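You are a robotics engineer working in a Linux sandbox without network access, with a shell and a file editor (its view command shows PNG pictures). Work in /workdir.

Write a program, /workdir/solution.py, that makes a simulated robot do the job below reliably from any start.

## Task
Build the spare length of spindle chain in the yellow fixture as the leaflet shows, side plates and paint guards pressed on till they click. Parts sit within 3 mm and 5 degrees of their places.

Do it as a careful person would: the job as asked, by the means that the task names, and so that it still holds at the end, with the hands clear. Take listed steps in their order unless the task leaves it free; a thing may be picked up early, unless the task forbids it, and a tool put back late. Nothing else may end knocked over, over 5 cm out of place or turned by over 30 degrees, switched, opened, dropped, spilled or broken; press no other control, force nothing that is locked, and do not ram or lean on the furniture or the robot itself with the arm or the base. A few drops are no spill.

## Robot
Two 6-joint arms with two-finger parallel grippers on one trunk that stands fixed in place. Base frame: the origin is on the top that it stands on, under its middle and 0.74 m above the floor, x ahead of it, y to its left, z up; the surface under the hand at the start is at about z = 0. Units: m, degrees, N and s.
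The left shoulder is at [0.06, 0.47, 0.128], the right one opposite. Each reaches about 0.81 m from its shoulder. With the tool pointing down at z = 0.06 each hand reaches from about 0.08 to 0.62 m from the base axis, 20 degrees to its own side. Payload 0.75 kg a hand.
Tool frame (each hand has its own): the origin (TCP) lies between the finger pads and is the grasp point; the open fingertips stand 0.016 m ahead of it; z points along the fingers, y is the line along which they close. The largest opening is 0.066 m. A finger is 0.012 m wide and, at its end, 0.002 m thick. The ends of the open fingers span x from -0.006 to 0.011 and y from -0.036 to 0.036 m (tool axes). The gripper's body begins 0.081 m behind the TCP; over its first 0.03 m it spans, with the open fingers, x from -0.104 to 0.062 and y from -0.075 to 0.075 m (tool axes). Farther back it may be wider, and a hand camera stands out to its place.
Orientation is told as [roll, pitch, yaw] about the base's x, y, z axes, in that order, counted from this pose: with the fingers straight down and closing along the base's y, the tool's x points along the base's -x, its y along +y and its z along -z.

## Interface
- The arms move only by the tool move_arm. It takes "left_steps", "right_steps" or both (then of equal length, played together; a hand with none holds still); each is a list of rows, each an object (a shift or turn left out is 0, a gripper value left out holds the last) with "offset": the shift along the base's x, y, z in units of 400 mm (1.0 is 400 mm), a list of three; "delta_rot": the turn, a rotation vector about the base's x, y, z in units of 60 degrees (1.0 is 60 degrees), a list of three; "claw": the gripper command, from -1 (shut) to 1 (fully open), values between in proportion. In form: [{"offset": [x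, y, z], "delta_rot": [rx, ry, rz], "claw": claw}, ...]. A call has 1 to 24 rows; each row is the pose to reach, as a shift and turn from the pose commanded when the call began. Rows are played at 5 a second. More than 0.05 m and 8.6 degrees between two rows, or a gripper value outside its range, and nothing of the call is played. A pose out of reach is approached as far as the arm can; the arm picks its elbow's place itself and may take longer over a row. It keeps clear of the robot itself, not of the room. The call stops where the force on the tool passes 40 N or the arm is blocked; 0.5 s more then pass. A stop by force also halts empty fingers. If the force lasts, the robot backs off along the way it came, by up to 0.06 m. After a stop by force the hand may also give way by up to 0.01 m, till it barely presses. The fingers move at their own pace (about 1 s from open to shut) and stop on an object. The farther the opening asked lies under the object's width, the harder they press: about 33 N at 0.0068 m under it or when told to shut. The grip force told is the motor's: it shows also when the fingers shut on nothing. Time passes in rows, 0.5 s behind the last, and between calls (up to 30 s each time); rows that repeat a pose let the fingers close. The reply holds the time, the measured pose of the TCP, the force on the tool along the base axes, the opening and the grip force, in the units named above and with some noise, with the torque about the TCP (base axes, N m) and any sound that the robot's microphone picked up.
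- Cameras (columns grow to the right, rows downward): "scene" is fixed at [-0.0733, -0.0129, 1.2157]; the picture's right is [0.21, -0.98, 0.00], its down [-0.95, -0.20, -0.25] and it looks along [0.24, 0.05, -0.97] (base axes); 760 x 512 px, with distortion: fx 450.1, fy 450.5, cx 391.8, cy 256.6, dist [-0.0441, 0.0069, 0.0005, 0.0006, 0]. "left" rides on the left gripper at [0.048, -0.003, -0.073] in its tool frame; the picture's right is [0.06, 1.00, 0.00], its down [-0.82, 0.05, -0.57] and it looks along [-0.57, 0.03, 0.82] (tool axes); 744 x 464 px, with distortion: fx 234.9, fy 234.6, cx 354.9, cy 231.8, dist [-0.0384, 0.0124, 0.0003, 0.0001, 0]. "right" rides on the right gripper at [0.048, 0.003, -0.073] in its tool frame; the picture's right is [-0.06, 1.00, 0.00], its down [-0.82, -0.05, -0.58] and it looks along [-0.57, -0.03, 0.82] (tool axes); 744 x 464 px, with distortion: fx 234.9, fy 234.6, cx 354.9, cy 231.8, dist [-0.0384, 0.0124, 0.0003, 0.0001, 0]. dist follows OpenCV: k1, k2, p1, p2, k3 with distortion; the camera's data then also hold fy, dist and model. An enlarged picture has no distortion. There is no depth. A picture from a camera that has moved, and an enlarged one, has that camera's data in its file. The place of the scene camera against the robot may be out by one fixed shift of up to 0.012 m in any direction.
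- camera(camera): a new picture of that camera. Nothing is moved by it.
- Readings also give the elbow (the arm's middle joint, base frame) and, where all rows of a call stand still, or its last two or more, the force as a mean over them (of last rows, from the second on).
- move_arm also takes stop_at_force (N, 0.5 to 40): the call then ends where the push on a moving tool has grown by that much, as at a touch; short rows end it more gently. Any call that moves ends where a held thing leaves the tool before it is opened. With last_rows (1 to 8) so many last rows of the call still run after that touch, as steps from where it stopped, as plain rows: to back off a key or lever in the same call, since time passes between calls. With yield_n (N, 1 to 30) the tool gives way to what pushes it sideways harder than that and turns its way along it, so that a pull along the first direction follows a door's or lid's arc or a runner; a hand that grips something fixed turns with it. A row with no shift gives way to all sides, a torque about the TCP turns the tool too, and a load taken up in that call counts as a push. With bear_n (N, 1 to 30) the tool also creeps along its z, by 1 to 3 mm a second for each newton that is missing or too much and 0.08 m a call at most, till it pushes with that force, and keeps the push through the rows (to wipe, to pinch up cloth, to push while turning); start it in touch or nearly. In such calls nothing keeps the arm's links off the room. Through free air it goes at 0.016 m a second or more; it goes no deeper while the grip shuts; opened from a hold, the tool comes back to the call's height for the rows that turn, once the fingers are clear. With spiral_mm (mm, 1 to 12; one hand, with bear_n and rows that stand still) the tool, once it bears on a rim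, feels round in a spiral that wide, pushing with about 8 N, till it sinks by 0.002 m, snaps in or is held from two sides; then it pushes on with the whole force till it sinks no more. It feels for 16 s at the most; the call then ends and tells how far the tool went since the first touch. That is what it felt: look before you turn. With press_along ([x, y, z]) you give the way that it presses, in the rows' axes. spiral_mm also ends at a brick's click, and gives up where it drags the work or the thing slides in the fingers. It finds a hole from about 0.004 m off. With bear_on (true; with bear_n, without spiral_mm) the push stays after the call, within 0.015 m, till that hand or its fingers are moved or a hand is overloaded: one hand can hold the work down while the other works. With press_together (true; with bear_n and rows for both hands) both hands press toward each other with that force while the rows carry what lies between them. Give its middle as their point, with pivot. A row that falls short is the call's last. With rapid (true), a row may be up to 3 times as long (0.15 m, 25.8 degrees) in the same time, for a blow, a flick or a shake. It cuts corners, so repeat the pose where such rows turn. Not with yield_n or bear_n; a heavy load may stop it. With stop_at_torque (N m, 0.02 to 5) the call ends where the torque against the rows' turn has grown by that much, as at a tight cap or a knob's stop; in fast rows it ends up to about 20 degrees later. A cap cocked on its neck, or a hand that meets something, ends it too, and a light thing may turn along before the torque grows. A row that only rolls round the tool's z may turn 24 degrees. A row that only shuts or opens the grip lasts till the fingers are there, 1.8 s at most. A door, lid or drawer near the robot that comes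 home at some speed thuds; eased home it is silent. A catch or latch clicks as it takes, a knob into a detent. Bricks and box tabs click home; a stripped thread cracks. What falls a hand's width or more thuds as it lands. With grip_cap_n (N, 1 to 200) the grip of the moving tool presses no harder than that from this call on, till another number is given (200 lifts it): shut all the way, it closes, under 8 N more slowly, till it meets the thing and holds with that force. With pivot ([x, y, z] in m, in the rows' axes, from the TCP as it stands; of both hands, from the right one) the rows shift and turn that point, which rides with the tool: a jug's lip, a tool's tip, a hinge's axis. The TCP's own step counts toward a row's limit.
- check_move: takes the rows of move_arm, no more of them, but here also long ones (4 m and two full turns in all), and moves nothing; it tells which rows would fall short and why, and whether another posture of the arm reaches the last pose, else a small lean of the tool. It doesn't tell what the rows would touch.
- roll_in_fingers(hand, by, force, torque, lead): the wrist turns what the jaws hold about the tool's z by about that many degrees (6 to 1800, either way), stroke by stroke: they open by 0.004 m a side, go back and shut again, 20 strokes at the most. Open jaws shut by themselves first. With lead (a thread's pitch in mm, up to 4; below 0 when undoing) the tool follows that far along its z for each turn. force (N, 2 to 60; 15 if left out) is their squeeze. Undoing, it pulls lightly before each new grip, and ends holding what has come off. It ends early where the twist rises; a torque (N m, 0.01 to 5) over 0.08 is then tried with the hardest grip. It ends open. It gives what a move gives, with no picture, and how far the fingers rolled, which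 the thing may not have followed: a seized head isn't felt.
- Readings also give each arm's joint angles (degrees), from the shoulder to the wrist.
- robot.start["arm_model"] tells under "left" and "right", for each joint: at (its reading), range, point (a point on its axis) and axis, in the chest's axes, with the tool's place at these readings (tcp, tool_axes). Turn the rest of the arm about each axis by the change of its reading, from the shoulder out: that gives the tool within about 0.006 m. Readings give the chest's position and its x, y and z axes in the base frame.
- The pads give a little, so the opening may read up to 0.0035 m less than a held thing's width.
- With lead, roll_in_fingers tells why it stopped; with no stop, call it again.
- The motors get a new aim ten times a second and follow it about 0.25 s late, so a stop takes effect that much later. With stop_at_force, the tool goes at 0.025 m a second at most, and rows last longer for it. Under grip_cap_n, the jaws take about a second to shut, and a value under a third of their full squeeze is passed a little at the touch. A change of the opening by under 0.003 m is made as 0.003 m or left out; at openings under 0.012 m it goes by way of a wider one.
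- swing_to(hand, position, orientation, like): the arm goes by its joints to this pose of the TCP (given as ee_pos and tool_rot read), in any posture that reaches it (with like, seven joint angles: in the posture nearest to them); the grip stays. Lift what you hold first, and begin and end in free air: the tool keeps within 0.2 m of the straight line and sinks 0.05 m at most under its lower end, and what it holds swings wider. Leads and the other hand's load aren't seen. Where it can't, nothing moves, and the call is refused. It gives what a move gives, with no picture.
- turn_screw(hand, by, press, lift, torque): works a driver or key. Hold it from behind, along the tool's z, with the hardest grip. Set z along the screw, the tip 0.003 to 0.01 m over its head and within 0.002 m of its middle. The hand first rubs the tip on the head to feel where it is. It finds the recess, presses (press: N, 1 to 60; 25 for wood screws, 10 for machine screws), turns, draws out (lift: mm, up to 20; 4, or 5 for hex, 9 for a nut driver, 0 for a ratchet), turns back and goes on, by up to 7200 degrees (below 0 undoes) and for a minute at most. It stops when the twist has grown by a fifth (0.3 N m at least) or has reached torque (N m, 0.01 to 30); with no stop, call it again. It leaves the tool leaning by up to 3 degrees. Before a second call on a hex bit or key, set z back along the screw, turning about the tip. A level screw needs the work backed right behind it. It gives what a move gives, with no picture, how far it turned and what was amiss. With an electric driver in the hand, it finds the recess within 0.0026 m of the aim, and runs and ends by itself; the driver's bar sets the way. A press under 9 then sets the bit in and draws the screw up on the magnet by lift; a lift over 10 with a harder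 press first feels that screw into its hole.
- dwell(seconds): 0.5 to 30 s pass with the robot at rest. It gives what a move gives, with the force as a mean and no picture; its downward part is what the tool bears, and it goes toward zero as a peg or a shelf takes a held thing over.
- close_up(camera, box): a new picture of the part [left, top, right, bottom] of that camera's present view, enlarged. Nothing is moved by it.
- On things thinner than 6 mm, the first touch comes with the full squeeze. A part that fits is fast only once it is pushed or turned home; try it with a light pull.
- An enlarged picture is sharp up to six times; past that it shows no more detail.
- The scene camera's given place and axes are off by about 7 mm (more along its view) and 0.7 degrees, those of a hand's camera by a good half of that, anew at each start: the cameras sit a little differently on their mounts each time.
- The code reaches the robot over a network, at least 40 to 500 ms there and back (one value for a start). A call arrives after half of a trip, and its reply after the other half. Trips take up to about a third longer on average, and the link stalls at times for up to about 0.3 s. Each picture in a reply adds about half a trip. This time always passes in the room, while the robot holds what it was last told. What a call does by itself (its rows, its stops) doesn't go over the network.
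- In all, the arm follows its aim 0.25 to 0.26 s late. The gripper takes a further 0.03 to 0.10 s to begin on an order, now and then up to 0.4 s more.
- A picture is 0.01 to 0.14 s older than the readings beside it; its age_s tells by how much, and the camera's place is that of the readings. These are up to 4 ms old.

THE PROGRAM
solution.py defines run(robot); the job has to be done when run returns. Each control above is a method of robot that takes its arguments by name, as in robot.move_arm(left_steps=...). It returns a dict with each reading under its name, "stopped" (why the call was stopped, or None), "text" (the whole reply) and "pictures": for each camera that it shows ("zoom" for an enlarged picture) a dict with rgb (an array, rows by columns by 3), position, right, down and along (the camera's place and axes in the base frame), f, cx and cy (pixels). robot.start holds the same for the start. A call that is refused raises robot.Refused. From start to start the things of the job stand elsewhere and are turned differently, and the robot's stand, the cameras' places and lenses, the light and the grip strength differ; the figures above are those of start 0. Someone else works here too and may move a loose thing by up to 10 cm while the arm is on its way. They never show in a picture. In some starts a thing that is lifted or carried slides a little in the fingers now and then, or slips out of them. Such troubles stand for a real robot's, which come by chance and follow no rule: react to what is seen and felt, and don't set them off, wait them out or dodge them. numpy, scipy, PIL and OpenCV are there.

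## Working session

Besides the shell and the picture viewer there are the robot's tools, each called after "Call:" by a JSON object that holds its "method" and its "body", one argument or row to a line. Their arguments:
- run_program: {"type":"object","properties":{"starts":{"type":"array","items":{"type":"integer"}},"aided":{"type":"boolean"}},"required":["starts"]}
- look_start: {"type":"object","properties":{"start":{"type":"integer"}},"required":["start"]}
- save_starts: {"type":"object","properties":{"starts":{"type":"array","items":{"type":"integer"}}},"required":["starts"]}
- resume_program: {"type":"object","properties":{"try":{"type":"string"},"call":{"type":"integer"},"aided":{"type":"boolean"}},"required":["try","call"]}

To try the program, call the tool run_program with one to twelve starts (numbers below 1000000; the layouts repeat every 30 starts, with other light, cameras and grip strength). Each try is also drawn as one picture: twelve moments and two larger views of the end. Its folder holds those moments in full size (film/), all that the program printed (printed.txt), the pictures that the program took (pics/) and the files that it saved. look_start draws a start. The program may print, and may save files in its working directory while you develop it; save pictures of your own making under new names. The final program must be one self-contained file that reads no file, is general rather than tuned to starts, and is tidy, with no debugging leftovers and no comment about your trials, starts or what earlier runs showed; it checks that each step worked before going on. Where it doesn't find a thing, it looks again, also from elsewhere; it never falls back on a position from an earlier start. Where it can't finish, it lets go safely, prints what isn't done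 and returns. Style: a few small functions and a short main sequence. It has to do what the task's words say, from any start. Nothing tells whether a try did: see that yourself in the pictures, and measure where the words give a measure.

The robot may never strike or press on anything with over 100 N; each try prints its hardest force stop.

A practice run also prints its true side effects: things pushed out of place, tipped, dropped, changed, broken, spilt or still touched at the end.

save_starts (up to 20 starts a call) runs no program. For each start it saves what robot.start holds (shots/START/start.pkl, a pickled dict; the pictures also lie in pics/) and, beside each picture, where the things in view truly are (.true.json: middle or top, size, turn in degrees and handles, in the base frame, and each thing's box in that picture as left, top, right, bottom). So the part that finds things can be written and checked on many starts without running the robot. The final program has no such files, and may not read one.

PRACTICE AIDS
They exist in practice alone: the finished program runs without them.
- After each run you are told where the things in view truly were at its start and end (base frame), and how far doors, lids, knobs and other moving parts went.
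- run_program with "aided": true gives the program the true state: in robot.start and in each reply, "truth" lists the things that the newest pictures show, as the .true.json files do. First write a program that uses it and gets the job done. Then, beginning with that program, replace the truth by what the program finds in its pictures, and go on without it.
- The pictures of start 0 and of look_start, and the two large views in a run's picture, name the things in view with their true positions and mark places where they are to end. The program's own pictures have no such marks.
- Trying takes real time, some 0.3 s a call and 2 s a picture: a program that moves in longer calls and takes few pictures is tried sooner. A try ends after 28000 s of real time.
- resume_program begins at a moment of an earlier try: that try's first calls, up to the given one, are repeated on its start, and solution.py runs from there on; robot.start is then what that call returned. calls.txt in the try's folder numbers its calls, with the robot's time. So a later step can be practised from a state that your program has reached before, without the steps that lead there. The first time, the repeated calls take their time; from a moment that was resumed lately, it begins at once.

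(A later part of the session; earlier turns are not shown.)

```bash
cd /workdir && ls -la . dev runs | head -100
```

```text
.:
total 40
drwxr-xr-x  7 agent agent 4096 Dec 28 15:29 .
drwxr-xr-x 22 root  root  4096 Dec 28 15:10 ..
drwxr-xr-x  3 agent agent 4096 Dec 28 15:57 dev
-rw-r--r--  1 agent agent  263 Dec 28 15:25 peek.py
drwxr-xr-x  2 agent agent 4096 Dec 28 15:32 pics
drwxr-xr-x 10 agent agent 4096 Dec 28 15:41 runs
drwxr-xr-x 22 agent agent 4096 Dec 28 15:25 shots
-rw-r--r--  1 agent agent 2500 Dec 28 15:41 solution.py
drwxr-xr-x  3 agent agent 4096 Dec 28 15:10 start0

dev:
total 184
drwxr-xr-x 3 agent agent  4096 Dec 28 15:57 .
drwxr-xr-x 7 agent agent  4096 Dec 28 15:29 ..
drwxr-xr-x 2 agent agent  4096 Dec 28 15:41 __pycache__
-rw-r--r-- 1 agent agent  2006 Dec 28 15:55 ba.py
-rw-r--r-- 1 agent agent  2616 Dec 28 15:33 base.py
-rw-r--r-- 1 agent agent 78014 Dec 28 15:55 cal.pkl
-rw-r--r-- 1 agent agent  1216 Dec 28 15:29 e1.py
-rw-r--r-- 1 agent agent  2438 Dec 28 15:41 jarm.py
-rw-r--r-- 1 agent agent  1388 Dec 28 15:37 kin.py
-rw-r--r-- 1 agent agent   613 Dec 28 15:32 mont.py
-rw-r--r-- 1 agent agent   949 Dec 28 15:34 t1.py
-rw-r--r-- 1 agent agent  1937 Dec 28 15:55 t10.py
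-rw-r--r-- 1 agent agent   789 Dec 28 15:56 t11.py
-rw-r--r-- 1 agent agent  1493 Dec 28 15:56 t12.py
-rw-r--r-- 1 agent agent  2330 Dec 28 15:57 t13.py
-rw-r--r-- 1 agent agent   910 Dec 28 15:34 t2.py
-rw-r--r-- 1 agent agent   681 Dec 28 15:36 t3.py
-rw-r--r-- 1 agent agent   440 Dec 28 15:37 t4.py
-rw-r--r-- 1 agent agent   657 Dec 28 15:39 t5.py
-rw-r--r-- 1 agent agent  1170 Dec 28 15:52 t6.py
-rw-r--r-- 1 agent agent   602 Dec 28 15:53 t7.py
-rw-r--r-- 1 agent agent  2124 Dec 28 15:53 t8.py
-rw-r--r-- 1 agent agent  2036 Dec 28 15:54 t9.py
-rw-r--r-- 1 agent agent  1998 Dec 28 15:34 tools.py
-rw-r--r-- 1 agent agent  9434 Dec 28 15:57 vis.py

runs:
total 40
drwxr-xr-x 10 agent agent 4096 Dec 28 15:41 .
drwxr-xr-x  7 agent agent 4096 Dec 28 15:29 ..
drwxr-xr-x  4 agent agent 4096 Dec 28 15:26 002_start2
drwxr-xr-x  3 agent agent 4096 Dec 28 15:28 003_start2
drwxr-xr-x  4 agent agent 4096 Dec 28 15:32 004_start2
drwxr-xr-x  4 agent agent 4096 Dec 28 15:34 005_start10
drwxr-xr-x  4 agent agent 4096 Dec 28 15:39 006_start10
drwxr-xr-x  4 agent agent 4096 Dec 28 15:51 007_start1
drwxr-xr-x  4 agent agent 4096 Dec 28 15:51 007_start12
drwxr-xr-x  4 agent agent 4096 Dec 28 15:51 007_start8
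```

```bash
cd /workdir && cat dev/base.py dev/kin.py dev/jarm.py dev/vis.py dev/tools.py
```

```text
import numpy as np, pickle, time, os
from scipy.spatial.transform import Rotation as Rot
R0=np.diag([-1.,1,-1])
class Log:
    def __init__(s,robot):
        s._r=robot; s.start=robot.start; s.log=[]; s.n=0; s.Refused=robot.Refused
        s._add('start',{},robot.start)
    def _add(s,name,kw,r):
        q={k:v for k,v in r.items() if k!='pictures'}
        q['pictures']={c:{a:b for a,b in p.items() if a!='rgb'} for c,p in r.get('pictures',{}).items()}
        with open('log.pkl','ab') as f: pickle.dump((s.n,name,kw,q,time.time()),f)
    def __getattr__(s,name):
        f=getattr(s._r,name)
        def g(**kw):
            r=f(**kw); s.n+=1; s._add(name,kw,r); return r
        return g
def rot(rpy): return Rot.from_euler('xyz',rpy,degrees=True).as_matrix()@R0
class Arm:
    def __init__(s,robot,side): s.robot=robot; s.side=side; s.read(robot.start)
    def read(s,r):
        s.r=r; s.p=np.array(r[s.side+'_ee_pos']); s.R=rot(r[s.side+'_tool_rot']); s.q=np.array(r[s.side+'_joint angles']); s.F=np.array(r[s.side+'_ft_force']); s.gap=r[s.side+'_finger_gap']
        if r['stopped']: print('STOP',r['stopped'])
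        return r
    def rows(s,rows,**kw): return s.read(s.robot.move_arm(**{s.side+'_steps':rows},**kw))
    def rel(s,d,w=(0,0,0),claw=None,step=0.03,hold=0,**kw):
        d=np.array(d,float); w=np.array(w,float)
        n=max(1,int(np.ceil(max(np.linalg.norm(d)/step,np.linalg.norm(w)/8))))
        k=int(np.ceil(n/(24-hold))); n=int(np.ceil(n/k))
        for j in range(k):
            rows=[{'offset':list(d/k*min(i,n)/n/0.4),'delta_rot':list(w/k*min(i,n)/n/60)} for i in range(1,n+1+hold)]
            if claw is not None:
                for r in rows: r['claw']=claw
            r=s.rows(rows,**kw)
            if r['stopped']: break
        return r
    def go(s,p,rpy,n=1,**kw):
        R=rot(rpy) if np.ndim(rpy)==1 else rpy
        for _ in range(n):
            r=s.rel(np.array(p)-s.p,Rot.from_matrix(R@s.R.T).as_rotvec(degrees=True),**kw)
        return r
def proj(pic,P):
    d=np.atleast_2d(P)-pic['position']
    x,y,z=d@pic['right'],d@pic['down'],d@pic['along']
    x,y=x/z,y/z
    if 'dist' in pic:
        k1,k2,p1,p2,k3=pic['dist']; r2=x*x+y*y; g=1+k1*r2+k2*r2*r2+k3*r2**3
        x,y=x*g+2*p1*x*y+p2*(r2+2*x*x),y*g+p1*(r2+2*y*y)+2*p2*x*y
    return np.stack([pic['f']*x+pic['cx'],pic.get('fy',pic['f'])*y+pic['cy']],1)
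def zoom(robot,cam,pic,P,k=6):
    h,w=pic['rgb'].shape[:2]
    u,v=proj(pic,P)[0]; a,b=w/k/2,h/k/2
    u=np.clip(u,a,w-a); v=np.clip(v,b,h-b)
    return robot.close_up(camera=cam,box=[float(u-a),float(v-b),float(u+a),float(v+b)])['pictures']['zoom']
from vis import *

UPPER, FORE, HAND, CRANK = 0.3059, 0.3, 0.2, np.radians(11.31)
LOW = np.radians([-175, -104, 2, -175, -105, -175])
HIGH = np.radians([175, 70, 178, 175, 126, 175])
DOWN = np.diag([-1.0, 1, -1])
AXES = np.eye(3)[[2, 1, 1, 0, 1, 0]]
FLANGE = pose([HAND, 0, 0], [[0, 0, 1], [0, 1, 0], [-1, 0, 0]])


def chain(shoulder, q):
    """Poses of the six links and of the tool; x runs along the forearm and hand."""
    T, links = pose(shoulder), []
    for step, axis, angle in zip([(0, 0, 0), (0, 0, 0), (0.06, 0, 0.3), (0.2, 0, 0), (0.1, 0, 0), (0, 0, 0)], AXES, q):
        T = T @ pose(step, axis * angle)
        links.append(T)
    return links + [T @ FLANGE]


def joints_for(shoulder, T):
    """Joint angles for a tool pose (elbow up, wrist bent downward), or None if out of reach."""
    x, y, h = T[:3, 3] - HAND * T[:3, 2] - shoulder
    r = np.hypot(x, y)
    d = np.hypot(r, h)
    if not 0.05 < d < UPPER + FORE:
        return None
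    lift = np.pi / 2 - np.arctan2(h, r) - np.arccos((UPPER ** 2 + d * d - FORE ** 2) / (2 * UPPER * d)) - CRANK
    bend = np.pi / 2 + CRANK - np.arccos((UPPER ** 2 + FORE ** 2 - d * d) / (2 * UPPER * FORE))
    arm = Rotation.from_euler('ZY', [np.arctan2(y, x), lift + bend]).as_matrix()
    wrist = Rotation.from_matrix(arm.T @ T[:3, :3] @ FLANGE[:3, :3].T).as_euler('XYX')
    return np.r_[np.arctan2(y, x), lift, bend, wrist]
from kin import *
from base import rot, Log
SIGN={'left':np.array([-1,1,1,-1,1,-1.]),'right':np.array([1,1,1,1,1,1.])}
class JArm:
    def __init__(s,robot,side):
        s.robot,s.side=robot,side; s.S=np.array([0.06,0.47 if side=='left' else -0.47,0.128]); s.read(robot.start); s.cmd=s.T.copy(); s.qc=s.q.copy(); s.hist=[]
    def read(s,r):
        s.r=r; s.T=pose(r[s.side+'_ee_pos'],rot(r[s.side+'_tool_rot'])); s.q=joints_for(s.S,s.T); s.gap=r[s.side+'_finger_gap']; s.F=np.array(r[s.side+'_ft_force'])
        if r['stopped']: print('STOP',r['stopped']); s.cmd=s.T.copy(); s.qc=s.q.copy()
        return r
    def swing(s,p,rpy):
        r=s.robot.swing_to(hand=s.side,position=list(p),orientation=list(rpy)); s.read(r); s.cmd=pose(p,rot(rpy)); s.qc=joints_for(s.S,s.cmd); return r
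    def play(s,qs,claw=None,**kw):
        for k in range(0,len(qs),24):
            Ts=[chain(s.S,q)[-1] for q in qs[k:k+24]]
            rows=[{'offset':list((T[:3,3]-s.cmd[:3,3])/0.4),'delta_rot':list(twist(T@inv(s.cmd))[3:]/np.radians(60))} for T in Ts]
            if claw is not None:
                for r in rows: r['claw']=claw
            r=s.robot.move_arm(**{s.side+'_steps':rows},**kw); s.cmd=Ts[-1]; s.qc=np.array(qs[k:k+24][-1]); s.read(r)
            s.hist.append((s.robot.n,np.array(qs[k:k+24]),r))
            if r['stopped']: break
        return r
    def to(s,q,hold=0,**kw):
        for n in range(1,200):
            qs=[s.qc+(q-s.qc)*i/n for i in range(n+1)]; Ts=[chain(s.S,x)[-1] for x in qs]
            if all(norm(a[:3,3]-b[:3,3])<0.04 and norm(twist(inv(a)@b)[3:])<0.14 for a,b in zip(Ts,Ts[1:])): break
        return s.play(qs[1:]+[q]*hold,**kw)
def yellow(view):
    return view.log@np.array(YELLOW,np.float32)
def find_fixture(view):
    g=np.stack(np.meshgrid(np.arange(0,0.55,0.002),np.arange(-0.35,0.4,0.002),[0.008],indexing='ij'),-1)[:,:,0]
    y=sample(yellow(view),view.project(apply(inv(view.told),g))); y=(y>np.median(y)+0.4).astype(np.float32)
    best=(-1e9,)
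    for a in np.radians(np.arange(-180,0,2)):
        k=np.stack(np.meshgrid(*[np.arange(-85,86)*0.002]*2,indexing='ij'),-1); u=abs(k@[np.cos(a),np.sin(a)]); v=abs(k@[-np.sin(a),np.cos(a)])
        K=2.*((u<.1485)&(v<.03))-((u<.165)&(v<.045))
        c=cv2.filter2D(y,-1,K.astype(np.float32),borderType=cv2.BORDER_CONSTANT); i=np.unravel_index(c.argmax(),c.shape)
        if c[i]>best[0]: best=(c[i],pose([*g[i][:2],0],[0,0,a]))
    return best
import cv2
import numpy as np
from scipy.ndimage import gaussian_filter1d
from scipy.spatial import ConvexHull
from scipy.spatial.transform import Rotation

MM = 0.001
inv, norm = np.linalg.inv, np.linalg.norm


def pose(p=(0, 0, 0), turn=(0, 0, 0)):
    """4x4 pose from a position and a rotation vector (radians) or matrix."""
    T = np.eye(4)
    T[:3, :3] = turn if np.ndim(turn) == 2 else Rotation.from_rotvec(turn).as_matrix()
    T[:3, 3] = p
    return T


def twist(T):
    return np.r_[T[:3, 3], Rotation.from_matrix(T[:3, :3]).as_rotvec()]


def apply(T, points):
    return np.asarray(points) @ T[:3, :3].T + T[:3, 3]


def unit(v):
    return v / (norm(v, axis=-1, keepdims=True) + 1e-12)


DARK, LIGHT, YELLOW, GREY, ANY = (-.4, -.4, -.2), (.5, .2, .3), (.6, .4, -1), (-.6, -.4, 1), (0, 0, 0)


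class Solid:
    """A convex piece of a part, given by points in mm, with the colour contrast of its outline."""

    def __init__(self, points, tone, creases=False):
        self.points = np.asarray(points, float) * MM
        hull = ConvexHull(self.points)
        self.tone, self.faces = tone, hull.equations
        self.planes = np.unique(hull.equations.round(7), axis=0)
        face, corner = np.nonzero(hull.neighbors > np.arange(len(hull.simplices))[:, None])
        self.sides = np.c_[face, hull.neighbors[face, corner]]
        self.ends = self.points[np.c_[hull.simplices[face, (corner + 1) % 3], hull.simplices[face, (corner + 2) % 3]]]
        self.sharp = creases & (np.prod(self.faces[self.sides, :3], axis=1).sum(1) < 0.5)
        self.middle = self.points.mean(0)
        self.radius = norm(self.points - self.middle, axis=1).max()

    def edges(self, eye):
        """End points of the edges seen from the eye, and which of them are outline."""
        front = (self.faces @ np.r_[eye, 1] > 0)[self.sides].sum(1)
        seen = (front == 1) | ((front == 2) & self.sharp)
        return self.ends[seen], front[seen] == 1

    def hides(self, points, eye, margin=2e-5):
        hidden = np.zeros(len(points), bool)
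        near = norm(np.cross(unit(points - eye), self.middle - eye), axis=1) < self.radius + margin
        at_point = points[near] @ self.planes[:, :3].T + self.planes[:, 3] - margin
        rise = self.planes @ np.r_[eye, 1] - margin - at_point
        t = -at_point / np.where(abs(rise) < 1e-12, 1e-12, rise)
        enter = np.where(rise < -1e-12, t, 0).max(1, initial=0)
        leave = np.where(rise >= -1e-12, t, 1).min(1, initial=1)
        hidden[near] = enter <= leave
        return hidden


def lathe(profile, tone, at=(0, 0), creases=False, n=24):
    a = np.arange(n) * 2 * np.pi / n
    return Solid([(at[0] + r * np.cos(t), at[1] + r * np.sin(t), z) for r, z in profile for t in a], tone, creases)


def block(xs, ys, zs, tone, round_by=0.0):
    corners = np.array([(x, y, z) for x in xs for y in ys for z in zs], float)
    out = np.sign(corners - corners.mean(0))
    ways = unit(np.array([(i, j, k) for i in (0, 1) for j in (0, 1) for k in (0, 1)][1:], float))
    return Solid(np.concatenate([corners + round_by * out * (w - 1) for w in ways]), tone)


class View:
    """A picture with its lens."""

    def __init__(self, pic):
        self.rgb = pic['rgb']
        self.f = np.array([pic['f'], pic.get('fy', pic['f'])])
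        self.centre = np.array([pic['cx'], pic['cy']])
        self.dist = np.asarray(pic.get('dist', np.zeros(5)), float)
        self.size = np.array(self.rgb.shape[1::-1])
        self.told = pose(pic['position'], Rotation.from_matrix(np.c_[pic['right'], pic['down'], pic['along']]).as_matrix())
        self.log = np.log(cv2.GaussianBlur(self.rgb.astype(np.float32), (0, 0), 0.7) + 12)

    def project(self, points):
        """Pixels of points given in the camera's frame."""
        xy = points[..., :2] / np.maximum(points[..., 2:], 1e-3)
        r2 = np.minimum((xy ** 2).sum(-1, keepdims=True), 4)
        k1, k2, p1, p2, _ = self.dist
        skew = 2 * xy * (xy @ [p2, p1])[..., None] + r2 * [p2, p1]
        return (xy * (1 + k1 * r2 + k2 * r2 ** 2) + skew) * self.f + self.centre

    def inside(self, pixels, margin=2):
        return ((pixels >= margin) & (pixels < self.size - 1 - margin)).all(-1)


def sample(image, pixels):
    return cv2.remap(image, pixels.astype(np.float32), None, cv2.INTER_LINEAR, borderMode=cv2.BORDER_REPLICATE)


def outline(view, solids, T, cover=(), spacing=7):
    """Visible edge points of the solids at T (camera frame): points, pixels, normals, tones."""
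    eye = inv(T)[:3, 3]
    found = []
    for i, solid in enumerate(solids):
        if solid.tone is None:
            continue
        ends, outer = solid.edges(eye)
        seen = apply(T, ends)
        length = norm(ends[:, 1] - ends[:, 0], axis=1) * view.f[0] / np.maximum(norm(seen, axis=2).mean(1), 0.03)
        total = np.r_[0, np.cumsum(length)]
        s = np.arange(spacing / 2, total[-1], spacing)
        k = np.searchsorted(total, s) - 1
        way = ends[k, 1] - ends[k, 0]
        points = ends[k, 0] + way * ((s - total[k]) / length[k])[:, None]
        out = np.cross(way, points - eye)
        out *= np.sign(((points - solid.middle) * out).sum(1))[:, None]
        found.append(np.c_[points, unit(way), unit(out), np.outer(outer[k], solid.tone), np.full(len(k), i)])
    E = np.concatenate(found)
    seen = apply(T, E[:, :3])
    E = E[view.inside(view.project(seen)) & (seen[:, 2] > 0.02)]
    for i, solid in enumerate(solids):
        E = E[~solid.hides(E[:, :3], eye) | (E[:, 12] == i)]
    for others, Tc, margin in cover:
        for solid in others:
            E = E[~solid.hides(apply(inv(Tc) @ T, E[:, :3]), inv(Tc)[:3, 3], margin)]
    pixels, ahead, beyond = (view.project(apply(T, E[:, :3] + d * 1e-4)) for d in (0, E[:, 3:6], E[:, 6:9]))
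    normals = unit(ahead - pixels) @ [[0, 1], [-1, 0]]
    normals *= np.sign((normals * (beyond - pixels)).sum(1))[:, None]
    return E[:, :3], pixels, normals, E[:, 9:12]


def edge_strength(view, pixels, normals, tones, reach):
    """How much each place along the normals looks like the expected edge (0 to 1)."""
    s = np.arange(-reach, reach + 1)
    line = pixels[:, None] + s[:, None] * normals[:, None]
    across = (normals @ [[0, 1], [-1, 0]])[:, None]
    colour = sum(sample(view.log, line + k * across) for k in (-2, 0, 2)) / 3
    step = -2.5 * gaussian_filter1d(colour, 1.0, axis=1, order=1)
    signed = np.maximum((step * tones[:, None]).sum(2), 0)
    contrast = np.where(tones.any(1)[:, None], signed, 0.6 * norm(step, axis=2))
    contrast = np.maximum(contrast - 0.01, 0)
    around = np.maximum(cv2.dilate(contrast, np.ones((1, 7), np.uint8)), 1e-6)
    return s, (contrast / around) ** 4 * around / (around + 0.08)


def fit(views, solids, T, spread, cover=(), reach=(0.05, 0.02, 0.008), frame=np.eye(4), start=None):
    """Moves the solids from T (camera frame) till their edges lie on those of the pictures.

    spread is the expected error of T along and about the axes of frame (a pose on the solids);
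    reach is the angle within which edges are sought, pass by pass. Returns the pose, the
    share of edge points that were met and the remaining error of the pose."""
    def moved(x):
        return T @ frame @ pose(x[:3], x[3:]) @ inv(frame)

    x = np.zeros(6) if start is None else twist(inv(T @ frame) @ start @ frame)
    prior = np.diag(1 / np.maximum(spread, 1e-6) ** 2)
    for angle in reach:
        lines = []
        for view in views:
            points, pixels, normals, tones = outline(view, solids, moved(x), cover)
            if len(points):
                slopes = [((view.project(apply(moved(x + d), points)) - pixels) * normals).sum(1) for d in np.eye(6) * 1e-6]
                lines.append((np.array(slopes).T * 1e6, *edge_strength(view, pixels, normals, tones, max(4, int(angle * view.f[0])))))
        if not lines:
            return T, 0.0, 0 * prior
        dx = np.zeros(6)
        for shrink in np.repeat(0.6 * 0.7 ** np.arange(5), 3):
            A, b, met = prior.copy(), -prior @ x, []
            for J, s, strength in lines:
                width = max(1.0, shrink * s[-1])
                w = strength * np.exp(-0.5 * ((s - (J @ dx)[:, None]) / width) ** 2)
                mass = w.sum(1)
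                trust = mass / (mass + 0.3) / (6 * width ** 2)
                A += J.T @ (J * trust[:, None])
                b += J.T @ (trust * (w @ s) / (mass + 1e-9))
                met.append(w.max(1))
            dx = np.linalg.solve(A, b)
        x = x + dx
    return moved(x), np.concatenate(met).mean(), A - prior


def fixture_solids():
    return ([block((-149.3, 149.3), (-29.9, 29.9), (0, 12), YELLOW, 2)]
            + [block((-132.5, 132.5), (s * 8.3, s * 13.3), (10, 18), None, 1.5) for s in (-1, 1)]
            + [block((s * a, s * b), (-8.25, 8.25), (14.95, 15), GREY) for s in (-1, 1) for a, b in ((25.8, 44.2), (95.8, 132.5))]
            + [lathe([(4.55, 14.05), (4.55, 14.1)], GREY, (u, v), n=16) for u in (-139.4, 139.4) for v in (-20.9, 20.9)]
            + [lathe([(3.5, 15.1), (3.5, 33.7), (2.25, 36.2)], ANY, (u, 0), n=16) for u in (-122.5, 122.5)])


def draw(view, items, k=1):
    im = cv2.resize(view.rgb, None, fx=k, fy=k, interpolation=cv2.INTER_CUBIC)
    for solids, T, cover, col in items:
        for p in outline(view, solids, T, cover, spacing=5 / k)[1]:
            x, y = np.round((p + .5) * k - .5).astype(int)
            im[y, x] = col
    return im
import json, numpy as np, cv2, pickle, glob
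from PIL import Image
from base import proj
def load(path):
    if not path.endswith('.png'): path+='.png'
    p=json.load(open(path[:-4]+'.json'))
    for k in ('position','right','down','along','dist'):
        if k in p: p[k]=np.array(p[k],float)
    p['rgb']=np.array(Image.open(path).convert('RGB'))
    return p
def readlog(d):
    out=[]
    with open(d+'/log.pkl','rb') as f:
        while True:
            try: out.append(pickle.load(f))
            except EOFError: return out
def rectify(pic,O,U,V,ur,vr,s=10,grid=5,gain=1.0):
    """ur,vr in mm; s px per mm; v up"""
    u=np.arange(ur[0],ur[1],1/s); v=np.arange(vr[1],vr[0],-1/s)
    uu,vv=np.meshgrid(u,v)
    P=np.array(O)+(uu[...,None]*np.array(U)+vv[...,None]*np.array(V))/1000
    m=proj(pic,P.reshape(-1,3)).reshape(*uu.shape,2).astype(np.float32)
    im=cv2.remap(pic['rgb'],m[...,0],m[...,1],cv2.INTER_CUBIC)
    im=np.clip(255*(im/255.)**(1/gain),0,255).astype(np.uint8)
    if grid:
        for a in np.arange(np.ceil(ur[0]/grid)*grid,ur[1],grid):
            for b in np.arange(np.ceil(vr[0]/grid)*grid,vr[1],grid):
                x,y=int(round((a-ur[0])*s)),int(round((vr[1]-b)*s))
                cv2.circle(im,(x,y),1,(255,0,0),-1)
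        for a in np.arange(np.ceil(ur[0]/10)*10,ur[1],10): cv2.putText(im,'%d'%a,(int((a-ur[0])*s)-8,12),0,0.4,(255,255,0))
        for b in np.arange(np.ceil(vr[0]/10)*10,vr[1],10): cv2.putText(im,'%d'%b,(0,int((vr[1]-b)*s)+4),0,0.4,(255,255,0))
    return im
def ray(pic,u,v):
    return pic['right']*(u-pic['cx'])/pic['f']+pic['down']*(v-pic['cy'])/pic['f']+pic['along']
def onz(pic,u,v,z):
    d=ray(pic,u,v); return pic['position']+d*(z-pic['position'][2])/d[2]
def hcat(ims,out='/workdir/pics/m.png',ax=1):
    n=max(i.shape[1-ax] for i in ims)
    ims=[np.pad(i,((0,n-i.shape[0]),(0,4),(0,0)) if ax else ((0,4),(0,n-i.shape[1]),(0,0))) for i in ims]
    im=np.concatenate(ims,ax)
    if out: Image.fromarray(im).save(out)
    return im
```

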